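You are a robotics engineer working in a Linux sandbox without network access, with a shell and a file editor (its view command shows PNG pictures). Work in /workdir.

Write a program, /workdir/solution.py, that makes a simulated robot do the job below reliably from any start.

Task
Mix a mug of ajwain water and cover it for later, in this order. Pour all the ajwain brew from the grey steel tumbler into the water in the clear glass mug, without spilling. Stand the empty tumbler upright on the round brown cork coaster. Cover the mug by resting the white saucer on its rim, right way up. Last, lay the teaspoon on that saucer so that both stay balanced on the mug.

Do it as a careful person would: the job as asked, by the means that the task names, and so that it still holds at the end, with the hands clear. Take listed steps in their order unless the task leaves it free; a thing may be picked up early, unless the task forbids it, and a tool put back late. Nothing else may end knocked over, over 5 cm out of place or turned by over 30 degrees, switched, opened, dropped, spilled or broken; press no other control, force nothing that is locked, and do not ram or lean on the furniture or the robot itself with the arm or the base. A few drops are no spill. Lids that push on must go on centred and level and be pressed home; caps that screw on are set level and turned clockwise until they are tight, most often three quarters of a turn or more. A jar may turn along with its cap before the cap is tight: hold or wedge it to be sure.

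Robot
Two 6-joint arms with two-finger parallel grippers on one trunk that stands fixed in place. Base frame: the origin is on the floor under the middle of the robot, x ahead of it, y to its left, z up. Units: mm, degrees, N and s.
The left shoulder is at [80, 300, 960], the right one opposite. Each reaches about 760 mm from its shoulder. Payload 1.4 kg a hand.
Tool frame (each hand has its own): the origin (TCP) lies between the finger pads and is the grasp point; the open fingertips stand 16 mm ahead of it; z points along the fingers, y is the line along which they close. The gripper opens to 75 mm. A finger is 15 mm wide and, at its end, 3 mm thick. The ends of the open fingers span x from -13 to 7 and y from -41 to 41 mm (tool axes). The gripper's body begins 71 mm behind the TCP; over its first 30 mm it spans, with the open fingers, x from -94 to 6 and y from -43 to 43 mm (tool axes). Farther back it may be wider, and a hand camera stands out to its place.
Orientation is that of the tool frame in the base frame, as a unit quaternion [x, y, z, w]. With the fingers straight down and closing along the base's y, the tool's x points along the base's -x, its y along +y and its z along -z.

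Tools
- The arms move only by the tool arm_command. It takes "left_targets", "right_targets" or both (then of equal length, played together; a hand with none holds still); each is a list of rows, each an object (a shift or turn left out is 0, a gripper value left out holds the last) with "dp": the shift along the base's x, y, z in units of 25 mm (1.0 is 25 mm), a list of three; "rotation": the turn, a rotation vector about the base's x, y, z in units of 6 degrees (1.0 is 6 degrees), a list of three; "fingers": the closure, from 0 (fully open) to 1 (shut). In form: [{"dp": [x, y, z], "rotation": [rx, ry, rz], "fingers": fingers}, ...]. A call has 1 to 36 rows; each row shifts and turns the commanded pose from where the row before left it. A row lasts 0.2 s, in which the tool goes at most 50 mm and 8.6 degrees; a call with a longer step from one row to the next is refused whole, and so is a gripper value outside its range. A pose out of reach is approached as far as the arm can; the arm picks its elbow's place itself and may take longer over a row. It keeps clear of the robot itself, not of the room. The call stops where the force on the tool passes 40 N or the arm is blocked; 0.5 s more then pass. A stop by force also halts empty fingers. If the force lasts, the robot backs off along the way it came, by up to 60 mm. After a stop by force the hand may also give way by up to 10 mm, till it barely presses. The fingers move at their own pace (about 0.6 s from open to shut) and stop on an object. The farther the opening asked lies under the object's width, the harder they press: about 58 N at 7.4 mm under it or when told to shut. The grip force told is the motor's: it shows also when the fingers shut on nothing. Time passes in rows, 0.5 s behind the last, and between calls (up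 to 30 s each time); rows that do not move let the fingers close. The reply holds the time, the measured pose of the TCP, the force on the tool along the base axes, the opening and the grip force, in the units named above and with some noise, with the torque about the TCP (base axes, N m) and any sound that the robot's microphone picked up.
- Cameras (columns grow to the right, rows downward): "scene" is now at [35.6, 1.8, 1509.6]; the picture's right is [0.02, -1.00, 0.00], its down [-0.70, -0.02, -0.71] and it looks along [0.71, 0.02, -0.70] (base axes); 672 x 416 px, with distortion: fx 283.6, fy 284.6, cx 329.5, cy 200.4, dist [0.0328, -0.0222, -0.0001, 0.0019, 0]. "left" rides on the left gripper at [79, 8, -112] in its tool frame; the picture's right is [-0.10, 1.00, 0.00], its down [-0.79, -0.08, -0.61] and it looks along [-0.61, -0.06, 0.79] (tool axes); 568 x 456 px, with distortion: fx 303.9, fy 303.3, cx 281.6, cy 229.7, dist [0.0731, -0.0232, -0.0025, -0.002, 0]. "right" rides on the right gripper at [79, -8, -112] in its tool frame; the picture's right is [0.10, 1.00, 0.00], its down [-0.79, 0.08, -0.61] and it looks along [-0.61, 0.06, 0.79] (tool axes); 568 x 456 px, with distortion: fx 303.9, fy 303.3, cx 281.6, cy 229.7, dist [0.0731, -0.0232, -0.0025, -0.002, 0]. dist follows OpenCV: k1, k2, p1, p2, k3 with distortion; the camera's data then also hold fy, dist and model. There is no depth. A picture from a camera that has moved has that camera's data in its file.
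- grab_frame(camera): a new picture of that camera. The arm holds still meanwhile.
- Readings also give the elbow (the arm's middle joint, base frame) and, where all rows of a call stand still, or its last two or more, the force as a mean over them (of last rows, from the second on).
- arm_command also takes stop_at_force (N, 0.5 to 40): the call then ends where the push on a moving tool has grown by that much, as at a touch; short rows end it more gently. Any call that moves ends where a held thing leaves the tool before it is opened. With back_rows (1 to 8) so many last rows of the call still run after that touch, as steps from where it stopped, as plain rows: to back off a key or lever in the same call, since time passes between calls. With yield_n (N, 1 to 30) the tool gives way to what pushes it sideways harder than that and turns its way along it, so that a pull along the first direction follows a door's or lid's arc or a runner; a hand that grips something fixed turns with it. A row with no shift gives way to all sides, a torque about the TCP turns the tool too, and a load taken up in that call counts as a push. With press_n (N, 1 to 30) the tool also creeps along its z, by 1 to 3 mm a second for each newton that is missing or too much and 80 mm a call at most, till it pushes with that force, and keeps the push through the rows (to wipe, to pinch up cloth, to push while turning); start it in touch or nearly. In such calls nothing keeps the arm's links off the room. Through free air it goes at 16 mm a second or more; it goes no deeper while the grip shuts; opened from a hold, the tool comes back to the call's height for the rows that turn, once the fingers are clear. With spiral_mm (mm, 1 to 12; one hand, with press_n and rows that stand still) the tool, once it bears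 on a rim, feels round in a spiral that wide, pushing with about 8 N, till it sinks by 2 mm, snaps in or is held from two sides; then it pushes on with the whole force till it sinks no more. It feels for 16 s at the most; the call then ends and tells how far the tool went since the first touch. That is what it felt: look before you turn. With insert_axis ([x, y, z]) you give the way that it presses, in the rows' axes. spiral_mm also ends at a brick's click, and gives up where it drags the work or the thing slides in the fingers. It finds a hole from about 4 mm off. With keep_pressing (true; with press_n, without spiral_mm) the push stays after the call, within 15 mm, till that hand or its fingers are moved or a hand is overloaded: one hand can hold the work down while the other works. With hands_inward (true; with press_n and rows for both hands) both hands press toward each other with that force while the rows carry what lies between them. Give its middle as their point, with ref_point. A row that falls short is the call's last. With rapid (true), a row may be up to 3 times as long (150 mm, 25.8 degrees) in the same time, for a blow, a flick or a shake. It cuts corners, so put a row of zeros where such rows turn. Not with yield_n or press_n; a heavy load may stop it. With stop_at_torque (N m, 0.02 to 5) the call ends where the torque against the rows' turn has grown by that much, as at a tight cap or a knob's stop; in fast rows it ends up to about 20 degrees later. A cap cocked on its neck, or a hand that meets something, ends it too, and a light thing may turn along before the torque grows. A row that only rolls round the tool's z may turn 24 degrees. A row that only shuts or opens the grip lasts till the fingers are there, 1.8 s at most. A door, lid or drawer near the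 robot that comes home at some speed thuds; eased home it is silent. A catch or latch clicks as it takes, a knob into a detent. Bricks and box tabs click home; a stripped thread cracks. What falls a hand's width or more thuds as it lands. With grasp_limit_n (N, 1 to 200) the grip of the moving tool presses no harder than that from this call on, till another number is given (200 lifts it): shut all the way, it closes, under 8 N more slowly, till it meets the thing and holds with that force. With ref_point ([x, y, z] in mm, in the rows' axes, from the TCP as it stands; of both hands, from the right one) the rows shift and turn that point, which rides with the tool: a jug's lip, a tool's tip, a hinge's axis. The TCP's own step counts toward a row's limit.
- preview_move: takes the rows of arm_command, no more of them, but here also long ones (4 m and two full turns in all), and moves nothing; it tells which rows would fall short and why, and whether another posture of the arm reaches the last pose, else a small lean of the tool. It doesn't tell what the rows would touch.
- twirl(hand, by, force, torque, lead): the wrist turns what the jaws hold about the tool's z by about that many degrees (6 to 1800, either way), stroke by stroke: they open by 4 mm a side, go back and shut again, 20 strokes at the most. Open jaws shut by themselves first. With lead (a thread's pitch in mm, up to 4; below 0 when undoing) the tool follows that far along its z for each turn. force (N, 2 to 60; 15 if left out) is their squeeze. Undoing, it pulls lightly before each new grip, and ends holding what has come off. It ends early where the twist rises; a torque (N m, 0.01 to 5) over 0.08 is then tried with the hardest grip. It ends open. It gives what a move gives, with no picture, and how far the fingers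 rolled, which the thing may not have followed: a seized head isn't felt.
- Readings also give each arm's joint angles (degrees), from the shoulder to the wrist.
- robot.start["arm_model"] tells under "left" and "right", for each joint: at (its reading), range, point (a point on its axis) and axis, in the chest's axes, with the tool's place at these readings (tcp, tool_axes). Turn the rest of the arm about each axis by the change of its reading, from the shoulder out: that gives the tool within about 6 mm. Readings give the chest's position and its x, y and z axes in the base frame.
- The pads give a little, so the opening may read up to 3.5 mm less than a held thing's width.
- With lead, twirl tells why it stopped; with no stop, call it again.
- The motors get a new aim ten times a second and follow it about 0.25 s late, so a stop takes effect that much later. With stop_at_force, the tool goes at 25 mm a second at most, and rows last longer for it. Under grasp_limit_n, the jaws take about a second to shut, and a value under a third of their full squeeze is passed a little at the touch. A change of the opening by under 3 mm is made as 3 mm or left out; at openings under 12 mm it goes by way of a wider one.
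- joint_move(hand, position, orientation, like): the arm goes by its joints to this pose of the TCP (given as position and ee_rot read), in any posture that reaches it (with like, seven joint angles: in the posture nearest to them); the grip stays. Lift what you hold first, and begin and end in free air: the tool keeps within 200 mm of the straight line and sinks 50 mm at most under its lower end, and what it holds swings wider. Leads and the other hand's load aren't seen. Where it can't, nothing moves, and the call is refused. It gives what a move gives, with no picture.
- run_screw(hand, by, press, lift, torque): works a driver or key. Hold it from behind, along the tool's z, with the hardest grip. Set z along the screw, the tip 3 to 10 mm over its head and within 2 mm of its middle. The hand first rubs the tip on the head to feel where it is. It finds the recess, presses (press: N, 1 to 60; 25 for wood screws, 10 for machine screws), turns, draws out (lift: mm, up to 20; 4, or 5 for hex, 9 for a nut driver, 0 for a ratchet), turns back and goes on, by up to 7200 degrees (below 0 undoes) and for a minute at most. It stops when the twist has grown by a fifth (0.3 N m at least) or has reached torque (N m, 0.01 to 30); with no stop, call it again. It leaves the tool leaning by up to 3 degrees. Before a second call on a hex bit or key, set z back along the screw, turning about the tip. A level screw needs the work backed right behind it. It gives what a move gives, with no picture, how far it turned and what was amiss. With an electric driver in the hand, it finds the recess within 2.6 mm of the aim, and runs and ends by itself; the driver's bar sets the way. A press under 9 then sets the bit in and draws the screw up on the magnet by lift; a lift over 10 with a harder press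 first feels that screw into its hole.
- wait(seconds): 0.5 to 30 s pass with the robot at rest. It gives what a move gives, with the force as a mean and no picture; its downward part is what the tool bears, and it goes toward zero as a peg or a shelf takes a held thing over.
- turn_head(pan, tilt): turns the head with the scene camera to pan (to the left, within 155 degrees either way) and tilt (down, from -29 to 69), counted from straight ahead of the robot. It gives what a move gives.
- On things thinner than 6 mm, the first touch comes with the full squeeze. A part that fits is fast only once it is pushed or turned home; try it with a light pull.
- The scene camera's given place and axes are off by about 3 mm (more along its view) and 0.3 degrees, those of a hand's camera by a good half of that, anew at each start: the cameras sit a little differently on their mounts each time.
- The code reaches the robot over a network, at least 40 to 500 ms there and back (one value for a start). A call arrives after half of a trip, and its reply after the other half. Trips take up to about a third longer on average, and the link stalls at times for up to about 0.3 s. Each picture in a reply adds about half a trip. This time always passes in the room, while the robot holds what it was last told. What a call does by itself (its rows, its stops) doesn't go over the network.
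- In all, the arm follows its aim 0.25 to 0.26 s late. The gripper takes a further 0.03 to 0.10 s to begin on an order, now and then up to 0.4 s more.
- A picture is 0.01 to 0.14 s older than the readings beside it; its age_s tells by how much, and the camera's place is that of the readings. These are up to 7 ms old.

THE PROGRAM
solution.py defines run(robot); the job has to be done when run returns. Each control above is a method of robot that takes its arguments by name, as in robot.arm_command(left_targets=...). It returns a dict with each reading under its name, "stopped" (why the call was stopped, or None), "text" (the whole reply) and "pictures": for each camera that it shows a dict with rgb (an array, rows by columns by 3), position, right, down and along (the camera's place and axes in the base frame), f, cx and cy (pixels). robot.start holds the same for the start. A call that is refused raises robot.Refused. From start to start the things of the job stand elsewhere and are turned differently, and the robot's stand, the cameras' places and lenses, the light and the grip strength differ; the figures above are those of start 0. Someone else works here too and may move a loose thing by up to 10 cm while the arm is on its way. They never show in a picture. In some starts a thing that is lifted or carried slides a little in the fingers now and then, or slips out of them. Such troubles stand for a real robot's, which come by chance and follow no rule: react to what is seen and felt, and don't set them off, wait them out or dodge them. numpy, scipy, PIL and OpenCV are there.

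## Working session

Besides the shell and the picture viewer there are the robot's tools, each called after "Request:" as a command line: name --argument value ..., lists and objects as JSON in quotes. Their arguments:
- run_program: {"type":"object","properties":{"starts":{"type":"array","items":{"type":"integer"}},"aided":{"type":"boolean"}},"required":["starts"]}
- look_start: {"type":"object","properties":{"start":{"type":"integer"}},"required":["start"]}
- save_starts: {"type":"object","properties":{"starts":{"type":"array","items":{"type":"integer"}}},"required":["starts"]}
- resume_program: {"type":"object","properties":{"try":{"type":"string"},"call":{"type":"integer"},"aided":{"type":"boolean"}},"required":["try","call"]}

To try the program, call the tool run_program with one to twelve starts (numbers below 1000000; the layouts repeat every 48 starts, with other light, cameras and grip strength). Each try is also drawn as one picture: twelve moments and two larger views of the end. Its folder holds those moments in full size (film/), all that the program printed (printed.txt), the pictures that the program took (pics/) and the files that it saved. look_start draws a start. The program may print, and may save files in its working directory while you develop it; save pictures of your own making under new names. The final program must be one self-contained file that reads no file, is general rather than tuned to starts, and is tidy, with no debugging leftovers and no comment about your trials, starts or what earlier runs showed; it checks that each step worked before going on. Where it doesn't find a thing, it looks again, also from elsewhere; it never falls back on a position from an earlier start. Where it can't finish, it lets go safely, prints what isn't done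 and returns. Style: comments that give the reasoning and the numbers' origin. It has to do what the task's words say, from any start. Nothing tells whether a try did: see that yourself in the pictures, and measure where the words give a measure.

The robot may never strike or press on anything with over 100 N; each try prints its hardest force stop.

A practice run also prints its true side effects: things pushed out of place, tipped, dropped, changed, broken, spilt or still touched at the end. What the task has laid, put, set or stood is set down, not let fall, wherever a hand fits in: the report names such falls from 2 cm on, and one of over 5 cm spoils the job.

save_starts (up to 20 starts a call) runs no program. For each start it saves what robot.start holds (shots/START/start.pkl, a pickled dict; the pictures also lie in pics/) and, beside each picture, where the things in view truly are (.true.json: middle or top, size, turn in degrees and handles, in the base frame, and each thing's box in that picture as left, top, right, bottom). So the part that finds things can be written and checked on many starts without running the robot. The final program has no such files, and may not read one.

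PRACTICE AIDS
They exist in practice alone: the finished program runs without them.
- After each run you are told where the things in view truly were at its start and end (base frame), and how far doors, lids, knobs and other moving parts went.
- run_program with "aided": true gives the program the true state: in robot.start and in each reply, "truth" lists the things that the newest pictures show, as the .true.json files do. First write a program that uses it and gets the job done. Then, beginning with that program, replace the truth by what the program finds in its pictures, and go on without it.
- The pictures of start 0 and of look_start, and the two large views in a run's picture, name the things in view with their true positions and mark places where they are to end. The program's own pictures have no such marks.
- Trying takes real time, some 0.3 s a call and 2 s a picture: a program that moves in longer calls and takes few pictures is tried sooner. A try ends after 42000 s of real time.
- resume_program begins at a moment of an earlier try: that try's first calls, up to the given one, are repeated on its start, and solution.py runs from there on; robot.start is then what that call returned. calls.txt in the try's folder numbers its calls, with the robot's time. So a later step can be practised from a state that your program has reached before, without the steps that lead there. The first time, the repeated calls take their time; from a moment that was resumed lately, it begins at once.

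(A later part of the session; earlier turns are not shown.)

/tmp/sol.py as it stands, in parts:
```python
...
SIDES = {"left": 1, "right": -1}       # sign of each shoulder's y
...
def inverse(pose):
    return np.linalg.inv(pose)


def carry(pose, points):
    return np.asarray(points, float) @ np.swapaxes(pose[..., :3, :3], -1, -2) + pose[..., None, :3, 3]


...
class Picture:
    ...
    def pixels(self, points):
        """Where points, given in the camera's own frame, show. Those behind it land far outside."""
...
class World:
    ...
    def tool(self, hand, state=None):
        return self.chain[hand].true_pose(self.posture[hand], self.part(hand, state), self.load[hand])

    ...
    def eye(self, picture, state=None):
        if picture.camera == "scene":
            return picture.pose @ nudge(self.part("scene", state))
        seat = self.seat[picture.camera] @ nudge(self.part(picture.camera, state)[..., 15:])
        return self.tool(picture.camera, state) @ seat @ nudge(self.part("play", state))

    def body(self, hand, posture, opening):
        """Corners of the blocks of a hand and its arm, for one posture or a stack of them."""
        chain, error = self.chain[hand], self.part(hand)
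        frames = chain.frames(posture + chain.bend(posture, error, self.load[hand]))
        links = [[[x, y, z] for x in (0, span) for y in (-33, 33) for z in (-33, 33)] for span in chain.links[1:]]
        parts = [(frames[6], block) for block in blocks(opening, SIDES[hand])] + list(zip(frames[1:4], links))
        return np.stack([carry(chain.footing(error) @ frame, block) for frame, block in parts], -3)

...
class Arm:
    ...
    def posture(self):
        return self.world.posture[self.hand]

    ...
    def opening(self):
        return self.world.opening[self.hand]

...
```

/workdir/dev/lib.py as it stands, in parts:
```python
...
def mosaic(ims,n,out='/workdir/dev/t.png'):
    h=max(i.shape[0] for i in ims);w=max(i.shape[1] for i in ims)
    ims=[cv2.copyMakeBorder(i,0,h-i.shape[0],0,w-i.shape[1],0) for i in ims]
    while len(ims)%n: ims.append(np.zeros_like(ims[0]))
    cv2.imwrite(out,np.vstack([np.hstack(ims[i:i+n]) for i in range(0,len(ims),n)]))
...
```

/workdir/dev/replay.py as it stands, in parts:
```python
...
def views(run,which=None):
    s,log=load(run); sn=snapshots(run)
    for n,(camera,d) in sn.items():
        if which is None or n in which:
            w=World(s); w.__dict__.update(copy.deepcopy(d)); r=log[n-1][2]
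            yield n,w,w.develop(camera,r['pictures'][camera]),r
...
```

Request:
run_program --starts '[24,25,30,34,40,22]' --aided true

```text
start 24: the program ran to its end; ended at 235 s after 105 calls; force stops 0; side effects: steel tumbler is still touched; picture: runs/016_start24/film.png
truly, at the start (base frame, mm): steel tumbler middle [642.0, 321.0, 957.0], turned 57.0 degrees; glass mug middle [743.0, -9.0, 955.0], turned 9.0 degrees; coaster middle [816.0, 230.0, 913.0], turned 78.0 degrees; saucer middle [641.0, -170.0, 920.0], turned -76.0 degrees; rim of the glass mug top [728.0, -11.0, 1000.0], turned 177.0 degrees; teaspoon middle [545.0, 53.0, 918.0], turned 76.0 degrees; left counter cupboard door middle [524.0, 239.0, 511.0], turned to 0.0 degrees (shut 0.0, open 108.0); right counter cupboard door middle [524.0, -159.0, 511.0], turned to 0.0 degrees (shut 0.0, open 108.0); narrow unit drawer middle [724.0, -560.0, 781.0], slid to 0.0 (shut 0.0, open 475.0)
truly, at the end (base frame, mm): steel tumbler middle [593.0, 45.0, 1008.0], turned 16.0 degrees; glass mug middle [743.0, -9.0, 955.0], turned 9.0 degrees; coaster middle [816.0, 230.0, 913.0], turned 78.0 degrees; saucer middle [641.0, -170.0, 920.0], turned -76.0 degrees; rim of the glass mug top [728.0, -11.0, 1000.0], turned 177.0 degrees; teaspoon middle [545.0, 53.0, 918.0], turned 76.0 degrees; kettle switch middle [993.0, 152.0, 948.0], turned to 0.0 degrees (shut 0.0, open 14.0)
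truly, parts that move: left counter cupboard door turns from 0 (shut) to 108 (open) degrees: 0 at the start, 0 to 0 on the way, 0 at the end; right counter cupboard door turns from 0 (shut) to 108 (open) degrees: 0 at the start, 0 to 0 on the way, 0 at the end; narrow unit drawer slides from 0 (shut) to 475 (open) mm: 0 at the start, 0 to 0 on the way, 0 at the end; grinder dial turns from 0 (shut) to 144 (open) degrees: 0 at the start, 0 to 0 on the way, 0 at the end; kettle switch turns from 0 (shut) to 14 (open) degrees: 0 at the start, 0 to 0 on the way, 0 at the end; kitchen scale tare button slides from 0 (shut) to 2 (open) mm: -0 at the start, -0 to -0 on the way, -0 at the end; kettle lid turns from 0 (shut) to 82 (open) degrees: -0 at the start, -0 to -0 on the way, -0 at the end
trouble: neither arm can take the tumbler to its place
trouble: neither arm can take the tumbler to its place
trouble: neither arm can take the tumbler to its place
trouble: neither arm can take the tumbler to its place
Cannot go on: neither arm can take the tumbler to its place. Not done: stand the tumbler on the coaster; cover the mug with the saucer; lay the teaspoon on the saucer
The hands are not clear: no free spot for the tumbler, which the right hand still holds.

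start 25: the program ran to its end; ended at 453 s after 238 calls; force stops 0; side effects: none; picture: runs/016_start25/film.png
truly, at the start (base frame, mm): steel tumbler middle [463.0, -36.0, 957.0], turned -70.0 degrees; glass mug middle [544.0, -175.0, 955.0], turned -77.0 degrees; coaster middle [812.0, -112.0, 913.0], turned 7.0 degrees; saucer middle [719.0, -361.0, 920.0], turned 50.0 degrees; rim of the glass mug top [541.0, -160.0, 1000.0], turned 91.0 degrees; teaspoon middle [419.0, -203.0, 918.0], turned 92.0 degrees; top drawer middle [622.0, 440.0, 779.0], slid to 0.0 (shut 0.0, open 475.0); right counter cupboard door middle [424.0, -459.0, 511.0], turned to 0.0 degrees (shut 0.0, open 108.0); second drawer middle [622.0, 440.0, 635.0], slid to 0.0 (shut 0.0, open 475.0)
truly, at the end (base frame, mm): steel tumbler middle [804.0, -111.0, 963.0], turned -110.0 degrees; glass mug middle [544.0, -175.0, 955.0], turned -77.0 degrees; coaster middle [812.0, -112.0, 913.0], turned 7.0 degrees; saucer middle [542.0, -162.0, 1008.0], turned 100.0 degrees; rim of the glass mug top [541.0, -160.0, 1000.0], turned 91.0 degrees; teaspoon middle [536.0, -162.0, 1022.0], turned 2.0 degrees
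truly, parts that move: top drawer slides from 0 (shut) to 475 (open) mm: 0 at the start, 0 to 0 on the way, 0 at the end; right counter cupboard door turns from 0 (shut) to 108 (open) degrees: 0 at the start, 0 to 0 on the way, 0 at the end; second drawer slides from 0 (shut) to 475 (open) mm: 0 at the start, 0 to 0 on the way, 0 at the end; grinder dial turns from 0 (shut) to 144 (open) degrees: 0 at the start, 0 to 0 on the way, 0 at the end; kettle switch turns from 0 (shut) to 14 (open) degrees: 0 at the start, 0 to 0 on the way, 0 at the end; kettle lid turns from 0 (shut) to 82 (open) degrees: -0 at the start, -0 to -0 on the way, -0 at the end; kitchen scale tare button slides from 0 (shut) to 2 (open) mm: -0 at the start, -0 to -0 on the way, -0 at the end; left counter cupboard door turns from 0 (shut) to 108 (open) degrees: 0 at the start, 0 to 0 on the way, 0 at the end
trouble: the saucer does not sit well on the mug
Done.

start 30: the program ran to its end; ended at 470 s after 230 calls; force stops 0; side effects: none; picture: runs/016_start30/film.png
truly, at the start (base frame, mm): steel tumbler middle [463.0, 68.0, 957.0], turned -178.0 degrees; glass mug middle [632.0, 90.0, 955.0], turned 54.0 degrees; coaster middle [761.0, 57.0, 913.0], turned -86.0 degrees; saucer middle [650.0, -198.0, 920.0], turned 116.0 degrees; rim of the glass mug top [623.0, 78.0, 1000.0], turned -138.0 degrees; teaspoon middle [438.0, -63.0, 918.0], turned -125.0 degrees; kitchen scale tare button middle [628.0, 459.0, 929.0], slid to -0.0 (shut 0.0, open 2.0)
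truly, at the end (base frame, mm): steel tumbler middle [761.0, 59.0, 963.0], turned 149.0 degrees; glass mug middle [631.0, 91.0, 955.0], turned 54.0 degrees; coaster middle [761.0, 57.0, 913.0], turned -86.0 degrees; saucer middle [624.0, 78.0, 1008.0], turned -176.0 degrees; rim of the glass mug top [622.0, 79.0, 1000.0], turned -138.0 degrees; teaspoon middle [621.0, 78.0, 1023.0], turned -145.0 degrees; kitchen scale tare button middle [628.0, 459.0, 929.0], slid to -0.0 (shut 0.0, open 2.0)
truly, parts that move: kitchen scale tare button slides from 0 (shut) to 2 (open) mm: -0 at the start, -0 to -0 on the way, -0 at the end; grinder dial turns from 0 (shut) to 144 (open) degrees: 0 at the start, 0 to 0 on the way, 0 at the end; kettle switch turns from 0 (shut) to 14 (open) degrees: 0 at the start, 0 to 0 on the way, 0 at the end; kettle lid turns from 0 (shut) to 82 (open) degrees: -0 at the start, -0 to -0 on the way, -0 at the end; narrow unit drawer slides from 0 (shut) to 475 (open) mm: 0 at the start, 0 to 0 on the way, 0 at the end; top drawer slides from 0 (shut) to 475 (open) mm: 0 at the start, 0 to 0 on the way, 0 at the end
trouble: the saucer does not sit well on the mug
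Done.

start 34: the program ran to its end; ended at 688 s after 344 calls; force stops 0; side effects: none; picture: runs/016_start34/film.png
truly, at the start (base frame, mm): steel tumbler middle [532.0, 161.0, 957.0], turned -94.0 degrees; glass mug middle [569.0, 43.0, 955.0], turned 114.0 degrees; coaster middle [788.0, 44.0, 913.0], turned 61.0 degrees; saucer middle [642.0, -187.0, 920.0], turned -113.0 degrees; rim of the glass mug top [575.0, 29.0, 1000.0], turned -78.0 degrees; teaspoon middle [426.0, -178.0, 918.0], turned 107.0 degrees; right counter cupboard door middle [424.0, -259.0, 511.0], turned to 0.0 degrees (shut 0.0, open 108.0); kitchen scale tare button middle [678.0, 459.0, 929.0], slid to -0.0 (shut 0.0, open 2.0); left counter cupboard door middle [424.0, 139.0, 511.0], turned to 0.0 degrees (shut 0.0, open 108.0)
truly, at the end (base frame, mm): steel tumbler middle [766.0, 50.0, 963.0], turned -88.0 degrees; glass mug middle [569.0, 43.0, 955.0], turned 114.0 degrees; coaster middle [788.0, 44.0, 913.0], turned 61.0 degrees; saucer middle [577.0, 26.0, 1008.0], turned -99.0 degrees; rim of the glass mug top [575.0, 29.0, 1000.0], turned -78.0 degrees; teaspoon middle [562.0, 19.0, 1021.0], turned 34.0 degrees
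truly, parts that move: right counter cupboard door turns from 0 (shut) to 108 (open) degrees: 0 at the start, 0 to 0 on the way, 0 at the end; kitchen scale tare button slides from 0 (shut) to 2 (open) mm: -0 at the start, -0 to -0 on the way, -0 at the end; left counter cupboard door turns from 0 (shut) to 108 (open) degrees: 0 at the start, 0 to 0 on the way, 0 at the end; grinder dial turns from 0 (shut) to 144 (open) degrees: 0 at the start, 0 to 0 on the way, 0 at the end; kettle switch turns from 0 (shut) to 14 (open) degrees: 0 at the start, 0 to 0 on the way, 0 at the end; kettle lid turns from 0 (shut) to 82 (open) degrees: -0 at the start, -0 to -0 on the way, -0 at the end; narrow unit drawer slides from 0 (shut) to 475 (open) mm: 0 at the start, 0 to 0 on the way, 0 at the end; top drawer slides from 0 (shut) to 475 (open) mm: 0 at the start, 0 to 0 on the way, 0 at the end
trouble: the saucer slipped out of the fingers
trouble: the saucer does not sit well on the mug
Done.

start 40: the program ran to its end; ended at 588 s after 279 calls; force stops 0; side effects: none; picture: runs/016_start40/film.png
truly, at the start (base frame, mm): steel tumbler middle [460.0, 161.0, 957.0], turned 8.0 degrees; glass mug middle [592.0, 30.0, 955.0], turned 84.0 degrees; coaster middle [765.0, 27.0, 913.0], turned -138.0 degrees; saucer middle [644.0, -145.0, 920.0], turned -9.0 degrees; rim of the glass mug top [591.0, 15.0, 1000.0], turned -108.0 degrees; teaspoon middle [513.0, -48.0, 918.0], turned -95.0 degrees; right counter cupboard door middle [424.0, -259.0, 511.0], turned to 0.0 degrees (shut 0.0, open 108.0); kitchen scale tare button middle [678.0, 459.0, 929.0], slid to -0.0 (shut 0.0, open 2.0); left counter cupboard door middle [424.0, 139.0,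 511.0], turned to 0.0 degrees (shut 0.0, open 108.0)
truly, at the end (base frame, mm): steel tumbler middle [761.0, 25.0, 963.0], turned -10.0 degrees; glass mug middle [577.0, 35.0, 955.0], turned 91.0 degrees; coaster middle [765.0, 27.0, 913.0], turned -138.0 degrees; saucer middle [578.0, 20.0, 1008.0], turned 54.0 degrees; rim of the glass mug top [577.0, 20.0, 1000.0], turned -101.0 degrees; teaspoon middle [578.0, 20.0, 1023.0], turned -149.0 degrees
truly, parts that move: right counter cupboard door turns from 0 (shut) to 108 (open) degrees: 0 at the start, 0 to 0 on the way, 0 at the end; kitchen scale tare button slides from 0 (shut) to 2 (open) mm: -0 at the start, -0 to -0 on the way, -0 at the end; left counter cupboard door turns from 0 (shut) to 108 (open) degrees: 0 at the start, 0 to 0 on the way, 0 at the end; grinder dial turns from 0 (shut) to 144 (open) degrees: 0 at the start, 0 to 0 on the way, 0 at the end; kettle switch turns from 0 (shut) to 14 (open) degrees: 0 at the start, 0 to 0 on the way, 0 at the end; kettle lid turns from 0 (shut) to 82 (open) degrees: -0 at the start, -0 to -0 on the way, -0 at the end; top drawer slides from 0 (shut) to 475 (open) mm: 0 at the start, 0 to 0 on the way, 0 at the end; narrow unit drawer slides from 0 (shut) to 475 (open) mm: 0 at the start, 0 to 0 on the way, 0 at the end
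trouble: the tumbler slipped out of the fingers
trouble: the saucer does not sit well on the mug
Done.

start 22: the program ran to its end; ended at 486 s after 245 calls; force stops 0; side effects: none; picture: runs/016_start22/film.png
truly, at the start (base frame, mm): steel tumbler middle [471.0, 80.0, 957.0], turned -144.0 degrees; glass mug middle [758.0, -50.0, 955.0], turned 50.0 degrees; coaster middle [609.0, 133.0, 913.0], turned -137.0 degrees; saucer middle [690.0, -306.0, 920.0], turned -82.0 degrees; rim of the glass mug top [748.0, -61.0, 1000.0], turned -142.0 degrees; teaspoon middle [555.0, -112.0, 918.0], turned -82.0 degrees; kitchen scale tare button middle [678.0, 409.0, 929.0], slid to -0.0 (shut 0.0, open 2.0); right counter cupboard door middle [424.0, -309.0, 511.0], turned to 0.0 degrees (shut 0.0, open 108.0); top drawer middle [622.0, 590.0, 779.0], slid to 0.0 (shut 0.0, open 475.0); left counter cupboard door middle [424.0, 89.0, 511.0], turned to 0.0 degrees (shut 0.0, open 108.0)
truly, at the end (base frame, mm): steel tumbler middle [605.0, 130.0, 963.0], turned -168.0 degrees; glass mug middle [758.0, -50.0, 955.0], turned 50.0 degrees; coaster middle [609.0, 133.0, 913.0], turned -138.0 degrees; saucer middle [752.0, -64.0, 1008.0], turned -42.0 degrees; rim of the glass mug top [748.0, -61.0, 1000.0], turned -142.0 degrees; teaspoon middle [729.0, -70.0, 1019.0], turned 18.0 degrees
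truly, parts that move: kitchen scale tare button slides from 0 (shut) to 2 (open) mm: -0 at the start, -0 to -0 on the way, -0 at the end; right counter cupboard door turns from 0 (shut) to 108 (open) degrees: 0 at the start, 0 to 0 on the way, 0 at the end; top drawer slides from 0 (shut) to 475 (open) mm: 0 at the start, 0 to 0 on the way, 0 at the end; left counter cupboard door turns from 0 (shut) to 108 (open) degrees: 0 at the start, 0 to 0 on the way, 0 at the end; grinder dial turns from 0 (shut) to 144 (open) degrees: 0 at the start, 0 to 0 on the way, 0 at the end; kettle switch turns from 0 (shut) to 14 (open) degrees: 0 at the start, 0 to 0 on the way, 0 at the end; kettle lid turns from 0 (shut) to 82 (open) degrees: -0 at the start, -0 to -0 on the way, -0 at the end; narrow unit drawer slides from 0 (shut) to 475 (open) mm: 0 at the start, 0 to 0 on the way, 0 at the end
trouble: the saucer does not sit well on the mug
Done.
```

```bash
cd /workdir && cut -c1-170 runs/016_start24/dev.txt | tail -22; echo; cut -c1-170 runs/016_start40/dev.txt | sed -n '/^tint/,/PICK saucer/p'
```

```text
     #85 right coa+1.00/13 tum+ d[-5.6  0.2  1.3 -0.1  2.1 -0.1]
fetch tumbler 27.03893203879596 68.25328578919584 False
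     #87 right coa+ tum-0.63/1 mug+
     #88 right coa+ tum+ mug+ d[-2.9  1.4  2.4 -0.1  3.9 -2.8]
     #89 scene coa+ tea+  find-mug?
     #90 right coa+ tum+0.72/1 mug+0.71/0 d[-2.8  1.4  2.3 -0.1  4.1 -2.9]
     #93 right tum+ d[ 1.5 -0.6 -0.7  0.1 -2.   1.5]
     #95 right tum+0.69/0 d[ 0.2 -0.2 -0.3  0.   0.6  0.5]
     #97 right coa+0.73/2 tum+ d[ 0.7 -0.2 -0.5 -0.   1.2  0.6]
     #99 right coa+0.96/19 tum+0.67/1 d[-0.5 -0.5  1.   0.6 -2.4 -1. ]
     #104 right coa+ tum+0.70/4 mug+ d[-1.3  0.7  0.   0.   4.1 -1.8]
tint 106.09683608459194 0.12545195
fetch tumbler inf 193.8796325853315 False
trouble: neither arm can take the tumbler to its place
fetch tumbler inf 193.8796325853315 False
trouble: neither arm can take the tumbler to its place
fetch tumbler inf 193.8796325853315 False
trouble: neither arm can take the tumbler to its place
fetch tumbler inf 193.8796325853315 False
trouble: neither arm can take the tumbler to its place
Cannot go on: neither arm can take the tumbler to its place. Not done: stand the tumbler on the coaster; cover the mug with the saucer; lay the teaspoon on the saucer
The hands are not clear: no free spot for the tumbler, which the right hand still holds.

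tint 106.33909201739387 0.2665736
fetch tumbler 35.120097841697266 118.40232621844177 True
     #98 right coa+ tum+ d[-2.2 -0.6 -2.7 -0.2  1.2  1.5]
SET tumbler [500.  150.  912.7] lean 6 pitch 22
 249 #100 line    r err [ 0.1  0.1 -2.1 -0.   0.1  0.1] w 60.8 | est [504.3 152.6 964.8] 6 | true [515 151 966] tilt 11 yaw -22.0
 249 #101 settle  r err [ 0.1  0.1 -2.1 -0.   0.1  0.1] w 60.8 | est [504.3 152.6 964.8] 6 | true [515 151 966] tilt 11 yaw -22.0
 251 #103 line    r err [-0.8 -0.9  3.4 -0.1  0.1  0. ] w 60.8 | est [503.4 151.6 960.4] 6 | true [514 150 962] tilt 11 yaw -22.0
 254 #106 jaws75  r  w 74.9 | est [499.1 149.  956.5] 0 | true [505 144 957] tilt 0 yaw -16.0
 258 #108 line    r err [ 0.8 -1.1 -2.5  0.1 -0.2 -0. ] w 74.9 | est [499.1 149.  956.5] 0 | true [505 144 957] tilt 0 yaw -16.0
fetch tumbler 119.636391726049 118.50476229129086 False
PICK tumbler left 2
     #113 scene sau+ coa+ tum+ mug+0.72/1 tea+
     #114 left  sau+ coa+ tum+ mug+ tea+
     #116 scene sau+ coa+ tum+ mug+0.73/1 tea+
     #117 left  sau+ tum+0.82/12 mug-0.60/2
 293 #121 line    l err [ 0.9 -0.3 -0.4 -0.1 -0.1  0. ] w 74.9 | est [497.8 148.1 956.8] 0 | true [505 144 957] tilt 0 yaw -16.0
 293 #122 settle  l err [ 0.9 -0.3 -0.4 -0.1 -0.1  0. ] w 74.9 | est [497.8 148.1 956.8] 0 | true [505 144 957] tilt 0 yaw -16.0
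 295 #124 jaws0   l  w 67.3 | est [497.8 148.1 956.8] 0 | true [507 142 958] tilt 4 yaw -8.0
 298 #126 line    l err [ 0.8 -0.   1.3  0.   0.   0.2] w 67.3 | est [499.5 147.3 987.1] 0 | true [507 142 989] tilt 4 yaw -8.0
     #127 left  tum+ mug+ d[-3.7 -0.2  0.9  0.4  2.7 -1.2]
fetch tumbler 67.14272417409964 99.72930845694336 False
     #129 left  coa+ tum+ d[-1.5 -0.1  0.8 -0.1 -0.2  0.4]
     #130 scene sau+ mug+ tea+  find-coa?
     #131 left  coa+ tum+ d[-1.3 -0.2  1.  -0.  -0.2  0.6]
SET tumbler [754.8  32.3 915.6] lean 0 pitch 13
 317 #133 line    l err [ 0.5 -0.6  2.7  0.5 -0.4 -0.3] w 67.3 | est [755.5  31.7 972.9] 1 | true [761  26 972] tilt 1 yaw -10.0
 317 #134 settle  l err [ 0.5 -0.6  2.7  0.5 -0.4 -0.3] w 67.3 | est [755.5  31.7 972.9] 1 | true [761  26 972] tilt 1 yaw -10.0
 319 #136 line    l err [ 1.7 -0.7  4.1 -0.2 -0.9 -0.2] w 67.3 | est [756.8  31.5 964.5] 1 | true [762  25 963] tilt 1 yaw -10.0
 323 #139 jaws75  l  w 74.9 | est [757.5  31.3 962.1] 0 | true [761  25 963] tilt 0 yaw -10.0
 327 #141 line    l err [ 3.7  2.1 -1.6 -0.6 -0.6  0.8] w 74.9 | est [757.5  31.3 962.1] 0 | true [761  25 963] tilt 0 yaw -10.0
     #144 scene sau+ coa+ tum+ mug-0.39/1 find-mug=[-13.8   3.6] tea+ MOVED mug [-14.   5.   0.]
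     #145 scene sau+ coa+ tum+ mug+ tea+
fetch saucer 1.5940446181755932 0.7342351970948656 False
PICK saucer right 0
```

```bash
cd /workdir && cut -c1-170 runs/016_start34/dev.txt | sed -n '/^tint/,/PICK teaspoon/p' | grep -v "^     #.*scene sau+ coa+ tum+ mug+" | head -120
```

```text
tint 106.19041610126392 0.087640196
fetch tumbler 37.23292278343714 133.4221097283492 True
     #71 left  coa+ tum+ mug+0.70/2 d[ 0.6 -0.6 -0.3  0.3 -3.5  0.1]
SET tumbler [500.  180.  912.7] lean 6 pitch 26
 200 #73 line    l err [ 2.  -0.2  0.8 -0.2  0.2  0.2] w 64.0 | est [506.8 179.8 967.7] 6 | true [514 177 967] tilt 7 yaw -77.0
 200 #74 settle  l err [ 2.  -0.2  0.8 -0.2  0.2  0.2] w 64.0 | est [506.8 179.8 967.7] 6 | true [514 177 967] tilt 7 yaw -77.0
 203 #76 line    l err [ 1.8 -0.8  2.5 -0.5 -0.4 -0.1] w 64.0 | est [506.8 179.1 959.5] 6 | true [515 177 959] tilt 6 yaw -77.0
 206 #79 jaws75  l  w 74.9 | est [502.2 178.7 956.5] 0 | true [511 177 957] tilt 0 yaw -79.0
 210 #81 line    l err [-1.9 -0.3 -2.3  0.3  0.5  0. ] w 74.9 | est [502.2 178.7 956.5] 0 | true [511 177 957] tilt 0 yaw -79.0
fetch tumbler 126.43303963292014 125.23909450919271 False
PICK tumbler left 2
 214 #83 jaws75  l  w 74.9 | est [502.2 178.7 956.5] 0 | true [511 177 957] tilt 0 yaw -79.0
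     #86 left  sau+ coa+ tum+ mug+0.72/1
     #88 scene sau+ coa+ tum-0.20/1 find-tum=[53.9 19.9] mug+ tea+ MOVED tumbler [54. 20.  0.]
     #89 left  sau+ coa+ tum+ mug+0.73/6
fetch tumbler 122.45324080795231 122.19059546873231 False
PICK tumbler left 2
     #93 left  coa+ tum+ mug+
     #96 left  coa+ tum+ mug+0.75/11
 240 #99 line    l err [ 2.5 -0.2  1.9  0.4 -0.5 -0.1] w 74.9 | est [556.3 200.  956.4] 0 | true [565 197 957] tilt 0 yaw -74.0
 245 #103 settle  l err [-0.  -0.8  0.3  0.   0.   0. ] w 74.9 | est [556.3 200.  956.4] 0 | true [565 197 957] tilt 0 yaw -74.0
 248 #105 jaws0   l  w 64.7 | est [556.3 200.  956.4] 0 | true [566 197 959] tilt 7 yaw -78.0
 251 #107 line    l err [ 1.4  0.3  2.2  0.1 -0.2 -0. ] w 64.7 | est [558.  199.8 989.1] 0 | true [567 197 991] tilt 7 yaw -78.0
     #108 left  coa+ tum+ mug+ d[-4.7 -0.2  2.4  0.3  6.1 -0.9]
fetch tumbler 175.42125827818467 120.5205401067185 False
     #110 left  coa+0.93/16 tum+ d[-0.4  0.7 -0.1 -0.7  2.7  1.7]
     #111 scene sau+ coa+ mug+ tea+
     #112 left  coa+ tum+ d[-0.2  0.6  0.1 -0.6  2.9  1.6]
SET tumbler [757.6  52.8 917.2] lean 4 pitch 11
 275 #114 line    l err [-1.6 -1.2  2.8  0.   0.1 -0.2] w 64.7 | est [758.9  50.3 974.4] 4 | true [769  50 976] tilt 3 yaw -90.0
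 275 #115 settle  l err [-1.6 -1.2  2.8  0.   0.1 -0.2] w 64.7 | est [758.9  50.3 974.4] 4 | true [769  50 976] tilt 3 yaw -90.0
 278 #117 line    l err [ 0.6 -0.6  3.2  0.   0.  -0.2] w 64.7 | est [761.1  50.9 964.8] 4 | true [770  49 968] tilt 3 yaw -90.0
 281 #120 jaws75  l  w 74.6 | est [758.2  52.2 961.9] 0 | true [766  50 963] tilt 0 yaw -88.0
 286 #122 line    l err [-0.7 -2.1 -1.7 -0.1 -0.2 -0.1] w 74.6 | est [758.2  52.2 961.9] 0 | true [766  50 963] tilt 0 yaw -88.0
fetch saucer 4.339838848072294 0.6319044021141963 False
PICK saucer right 0
     #129 scene coa+ tum+ mug+ tea+  find-sau?
     #130 right sau+ tum+0.70/5 mug+
     #133 right sau+
 321 #136 line    r err [ 1.6 -0.1  0.9  0.3 -0.1 -0.3] w 22.1 | est [ 632.4 -186.   920.2] 0 | true [ 642 -187  920] tilt 0 yaw -113.0
 321 #137 settle  r err [ 1.6 -0.1  0.9  0.3 -0.1 -0.3] w 22.1 | est [ 632.4 -186.   920.2] 0 | true [ 642 -187  920] tilt 0 yaw -113.0
 323 #139 jaws0   r  w 0.8 | est [ 632.4 -186.   920.2] 0 | true [ 644 -186  922] tilt 3 yaw -113.0
 326 #141 line    r err [ 0.4  0.4 -4.1 -0.2  0.6 -0.3] w 0.8 | est [ 636.5 -185.8  950.1] 0 | true [ 643 -186  943] tilt 6 yaw -114.0
     #142 right sau+ d[ 1.3  0.6 -0.7  6.2  2.7  0.6]
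fetch saucer 1.0250601754091264 0.6282781494699805 False
   [143] arm_command stopped=stopped in row 15 (right hand): the held thing left the tool; the commanded pose is now the measured one 
trouble: the saucer slipped out of the fingers
 337 #146 line    r err [-1.9 -0.5 -5.3 -0.3  1.  -0.1] w 29.6 | est [596.8 -67.5 920. ] 0 | true [ 602 -121  920] tilt 0 yaw -127.0
     #148 scene sau-0.07/0 find-sau=[ -4.3 -53. ] coa+ tum+ mug+ tea+
fetch saucer 7.046291737968331 0.6296245466891662 False
PICK saucer right 0
     #152 right sau+ coa+ tum-0.64/1 mug+
     #155 right sau+ coa+0.80/17 tum+
 366 #157 line    r err [ 1.9  0.6  2.3  0.  -0.5 -0. ] w 21.6 | est [ 591.6 -119.9  920.7] 0 | true [ 602 -121  920] tilt 0 yaw -127.0
 368 #159 settle  r err [ 0.1  0.2 -1.2  0.1  0.4  0. ] w 21.6 | est [ 591.6 -119.9  920.7] 0 | true [ 602 -121  920] tilt 0 yaw -127.0
 370 #161 jaws0   r  w 1.6 | est [ 591.6 -119.9  920.7] 0 | true [ 602 -120  921] tilt 2 yaw -126.0
 373 #163 line    r err [-1.9 -1.8 -6.7 -0.9  1.7 -0.6] w 1.3 | est [ 589.4 -119.8  944.9] 1 | true [ 600 -123  938] tilt 6 yaw -127.0
     #164 right sau+ coa+ tum+ d[-0.2  0.8 -1.   5.4 -0.6 -0.3]
fetch saucer 1.0896355264066515 0.627651826776021 False
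     #166 right sau+ mug+ d[-0.2  0.   0.   0.2 -0.2  0. ]
     #167 scene sau+ tum+  find-mug?
     #168 right sau+ mug+ d[-0.2  0.3  1.4  0.2 -0.3  0. ]
SET saucer [574.5  36.8 999.6] lean 0 pitch 22
 384 #170 line    r err [ 0.4  0.6 -0.5 -0.1  0.2 -0.1] w 1.6 | est [ 574.9   37.3 1016.8] 0 | true [ 584   35 1016] tilt 0 yaw -147.0
 384 #171 settle  r err [ 0.4  0.6 -0.5 -0.1  0.2 -0.1] w 1.6 | est [ 574.9   37.3 1016.8] 0 | true [ 584   35 1016] tilt 0 yaw -147.0
 387 #173 line    r err [ 0.3  0.8  2.   0.2 -0.4 -0.1] w 1.6 | est [ 574.9   37.5 1010.2] 0 | true [ 584   36 1010] tilt 1 yaw -147.0
 390 #176 jaws22  r  w 22.4 | est [ 575.    37.6 1009.6] 0 | true [ 583   35 1009] tilt 7 yaw -147.0
 394 #178 line    r err [-0.1 -0.9 -3.4 -0.1  0.4 -0.1] w 22.4 | est [ 575.    37.6 1009.6] 0 | true [ 583   35 1009] tilt 7 yaw -147.0
     #181 scene sau+ tum+ mug+ tea+
trouble: the saucer does not sit well on the mug
     #182 scene sau+ tum+ mug+ tea+
fetch saucer 55.61001089652283 0.631151479694276 False
PICK saucer left 1
     #185 scene sau+ mug+ tea+
     #186 left  sau+ tum+ mug+ tea+
     #188 scene sau+ tum+ mug+ tea+
     #189 left  sau+ tum+ mug+
 434 #192 line    l err [ 1.5 -0.6 -6.  -0.3  0.5  0.1] w 23.7 | est [ 574.6   36.2 1010.2] 8 | true [ 583   35 1009] tilt 7 yaw -147.0
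 442 #198 settle  l err [ 1.7 -0.6 -1.1 -0.2 -0.2  0.1] w 23.7 | est [ 574.6   36.2 1010.2] 8 | true [ 583   35 1009] tilt 7 yaw -147.0
 443 #200 jaws0   l  w 1.0 | est [ 574.6   36.2 1010.2] 8 | true [ 584   35 1011] tilt 9 yaw -148.0
 446 #202 line    l err [ 1.4 -0.1  0.7  0.1 -0.5  0.2] w 1.0 | est [ 577.5   35.1 1047.1] 8 | true [ 585   35 1039] tilt 11 yaw -148.0
     #203 left  sau+ coa+ mug+ d[ 0.8 -1.1 -0.3 -6.   1.1  0.1]
fetch saucer 1.1982495932294641 0.628028589529518 False
     #205 left  sau+ mug+0.79/21 d[-1.   0.8 -0.  -0.4 -1.  -0.4]
     #206 scene sau+ tum+ mug+ tea+
     #207 left  sau+ mug+ d[-1.   0.5  0.6 -0.3 -1.  -0.4]
SET saucer [566.5  30.6 999.7] lean 0 pitch 22
 456 #209 line    l err [-0.2  0.9 -5.8  0.3  0.5  0.3] w 1.0 | est [ 566.3   32.  1011.2] 1 | true [ 575   29 1009] tilt 1 yaw -99.0
 458 #211 settle  l err [ 1.5 -0.6  0.8  0.1 -0.1  0.1] w 1.0 | est [ 568.    30.1 1018.5] 0 | true [ 577   27 1015] tilt 0 yaw -99.0
 461 #213 line    l err [ 1.7 -1.   2.2 -0.3 -0.7 -0.4] w 1.0 | est [ 568.    29.1 1010.9] 1 | true [ 576   25 1010] tilt 1 yaw -99.0
 464 #216 jaws22  l  w 22.1 | est [ 568.1   29.1 1009.7] 0 | true [ 576   26 1008] tilt 3 yaw -99.0
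 467 #218 line    l err [ 0.7  0.3 -2.   0.3  0.3  0.4] w 22.1 | est [ 568.1   29.1 1009.7] 0 | true [ 576   26 1008] tilt 3 yaw -99.0
     #220 scene sau+ tum+ mug+ tea+
     #221 scene sau+ tum+ mug+ tea+
fetch teaspoon 19.311230204981342 8.962722186508254 False
PICK teaspoon right 12
```

```bash
cd /workdir && cut -c1-170 runs/016_start40/dev.txt | sed -n '/PICK tumbler/,/^tint/p' | head -48; echo;  cut -c1-170 runs/016_start25/dev.txt | sed -n '/^tint/,/PICK saucer/p' | grep -E "jaws|SET|PICK|d\["
```

```text
PICK tumbler right 0
     #34 scene  find-tum?
     #35 right tum+
     #37 scene sau+ coa+ tum+ mug+0.73/3
     #38 right tum+
 117 #40 line    r err [ 1.5 -0.5  1.9 -0.   0.2 -0.2] w 74.9 | est [452.8 163.6 956.8] 0 | true [460 161 957] tilt 0 yaw 9.0
 121 #44 settle  r err [ 0.2 -0.  -0.2 -0.   0.1  0.1] w 74.9 | est [452.8 163.6 956.8] 0 | true [460 161 957] tilt 0 yaw 9.0
 122 #46 jaws0   r  w 67.3 | est [452.8 163.6 956.8] 0 | true [460 162 958] tilt 2 yaw 10.0
 125 #48 line    r err [ 1.   0.1  1.7  0.1 -0.2 -0. ] w 67.3 | est [453.9 163.3 987.3] 0 | true [461 162 988] tilt 2 yaw 10.0
     #49 right tum+ d[-1.3 -0.7 -0.8  1.1  0.7 -1.9]
fetch tumbler 13.165641980114632 12.792324582708117 False
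     #51 right tum+0.76/13 mug+0.74/14 d[ 0.3  1.8  1.1 -2.1  7.7  3.8]
     #52 scene sau+ coa+ mug+0.74/7
     #53 right tum+ mug+ d[ 0.3  1.6  0.8 -2.   7.9  3.8]
   [55] arm_command stopped=stopped in row 7 (right hand): the held thing left the tool; the commanded pose is now the measured one 
trouble: the tumbler slipped out of the fingers
 140 #58 line    r err [-1.  -0.7 -2.5 -0.5  0.2  0.2] w 34.9 | est [428.3  54.5 956.5] 0 | true [428  38 957] tilt 0 yaw -7.0
     #61 scene sau+ coa+ tum+1.00/13 mug+ tea+
fetch tumbler 62.97093561592926 12.806700363047385 False
PICK tumbler right 0
     #64 scene coa+ tum+
     #65 right coa+ tum+ mug+0.89/25
     #67 scene sau+ coa+ tum+ mug+
     #68 right coa+ tum+0.71/13 mug-0.58/3
 177 #71 line    r err [ 1.2 -0.3  0.1  0.   0.2  0.2] w 74.9 | est [422.4  41.7 956.3] 0 | true [428  38 957] tilt 0 yaw -7.0
 177 #72 settle  r err [ 1.2 -0.3  0.1  0.   0.2  0.2] w 74.9 | est [422.4  41.7 956.3] 0 | true [428  38 957] tilt 0 yaw -7.0
 180 #74 jaws0   r  w 64.1 | est [422.4  41.7 956.3] 0 | true [430  39 958] tilt 2 yaw -7.0
 182 #76 line    r err [ 1.1  0.9  3.3  0.5 -0.2 -0.2] w 64.1 | est [425.3  42.8 989.8] 1 | true [431  41 990] tilt 2 yaw -7.0
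     #77 right tum+ mug+0.65/3 d[-1.9  0.8  1.1 -0.5  2.   0.4]
fetch tumbler 10.581041204564599 12.757287985395223 False
     #79 right tum+0.74/1 mug+0.75/3 d[-0.4 -1.1 -0.2  0.9 -2.1 -0.8]
     #80 scene sau+ coa+  find-mug?
     #81 right tum+ mug+0.71/2 d[-0.4 -1.1 -0.1  1.  -1.5 -1.1]
     #84 right tum+0.72/1 mug+0.74/18 d[ 1.3  1.2  1.9 -1.   1.9  0.9]
     #86 right tum+ d[-0.7 -0.6 -0.6  0.3  0.7  0.2]
     #88 right tum+0.71/4 d[-3.9 -0.5 -2.1  0.9 -0.  -1.7]
     #90 right tum+ d[-5.2  0.  -3.2 -0.3  0.2  0.8]
     #95 right tum+0.71/3 mug+0.73/6 d[-1.3  0.7 -2.4 -0.1  1.7 -0.7]
tint 106.33909201739387 0.2665736
PICK tumbler left 2
     #113 scene sau+ coa+ tum+ mug+0.72/1 tea+
     #114 left  sau+ coa+ tum+ mug+ tea+
     #116 scene sau+ coa+ tum+ mug+0.73/1 tea+
     #117 left  sau+ tum+0.82/12 mug-0.60/2
 293 #121 line    l err [ 0.9 -0.3 -0.4 -0.1 -0.1  0. ] w 74.9 | est [497.8 148.1 956.8] 0 | true [505 144 957] tilt 0 yaw -16.0
 293 #122 settle  l err [ 0.9 -0.3 -0.4 -0.1 -0.1  0. ] w 74.9 | est [497.8 148.1 956.8] 0 | true [505 144 957] tilt 0 yaw -16.0
 295 #124 jaws0   l  w 67.3 | est [497.8 148.1 956.8] 0 | true [507 142 958] tilt 4 yaw -8.0
 298 #126 line    l err [ 0.8 -0.   1.3  0.   0.   0.2] w 67.3 | est [499.5 147.3 987.1] 0 | true [507 142 989] tilt 4 yaw -8.0

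     #70 right coa+ tum+ mug-0.63/12 d[-0.3  0.2  0.  -0.1 -0.2  0. ]
SET tumbler [500.   0. 910.] lean 0 pitch 22
 196 #79 jaws75  r  w 74.7 | est [501.7   0.9 956.5] 0 | true [506   2 957] tilt 0 yaw -104.0
PICK tumbler right 2
 204 #83 jaws75  r  w 74.7 | est [501.7   0.9 956.5] 0 | true [506   2 957] tilt 0 yaw -104.0
 222 #97 jaws0   r  w 68.8 | est [501.2   1.7 956.6] 0 | true [505   3 958] tilt 2 yaw -106.0
     #100 right tum+ d[-0.4  1.  -0.4 -1.1  1.5  2.1]
     #103 right tum+ d[ 0.3  0.5 -0.4 -0.3  2.6  0.2]
     #105 right tum+  find-coa? d[ 0.3  0.6 -0.4 -0.3  2.6  0.1]
SET tumbler [ 803.  -110.9  916.5] lean 2 pitch 10
 256 #118 jaws75  r  w 74.7 | est [ 805.2 -111.   962. ] 0 | true [ 807 -112  963] tilt 0 yaw -116.0
PICK saucer right 0
```

```bash
cd /workdir/dev && cat > c12.py <<'E'
from replay import *
ims=[]
for run,ns in (('016_start40',[130,116]),('016_start34',[111,88]),('016_start24',[89]),('016_start30',None)):
  for n,w,pic,r in (list(views(run,ns)) if ns else [v for v in views(run) if v[2].camera=='scene' and v[1].holder.get('tumbler')][-1:]):
    h=min(SIDES,key=lambda h:-w.tool(h)[0,3]); b=w.body(h,w.posture[h],w.opening[h]); E=inverse(w.eye(pic)); z=6
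    im=np.clip(255*(pic.rgb[...,::-1]/255)**.6,0,255).astype(np.uint8); im=cv2.resize(im,None,fx=z,fy=z,interpolation=cv2.INTER_CUBIC)
    for k in (2,):
        px=(pic.pixels(carry(E,b[k]))+.5)*z; cv2.polylines(im,[cv2.convexHull(px.astype(np.int32))],True,(0,255,0),1)
    c=pic.pixels(carry(E,b[2])).mean(0).astype(int); ims.append(im[z*(c[1]-45):z*(c[1]+30),z*(c[0]-40):z*(c[0]+40)])
mosaic(ims,3)
E
python c12.py
```

```text
(no output)
```

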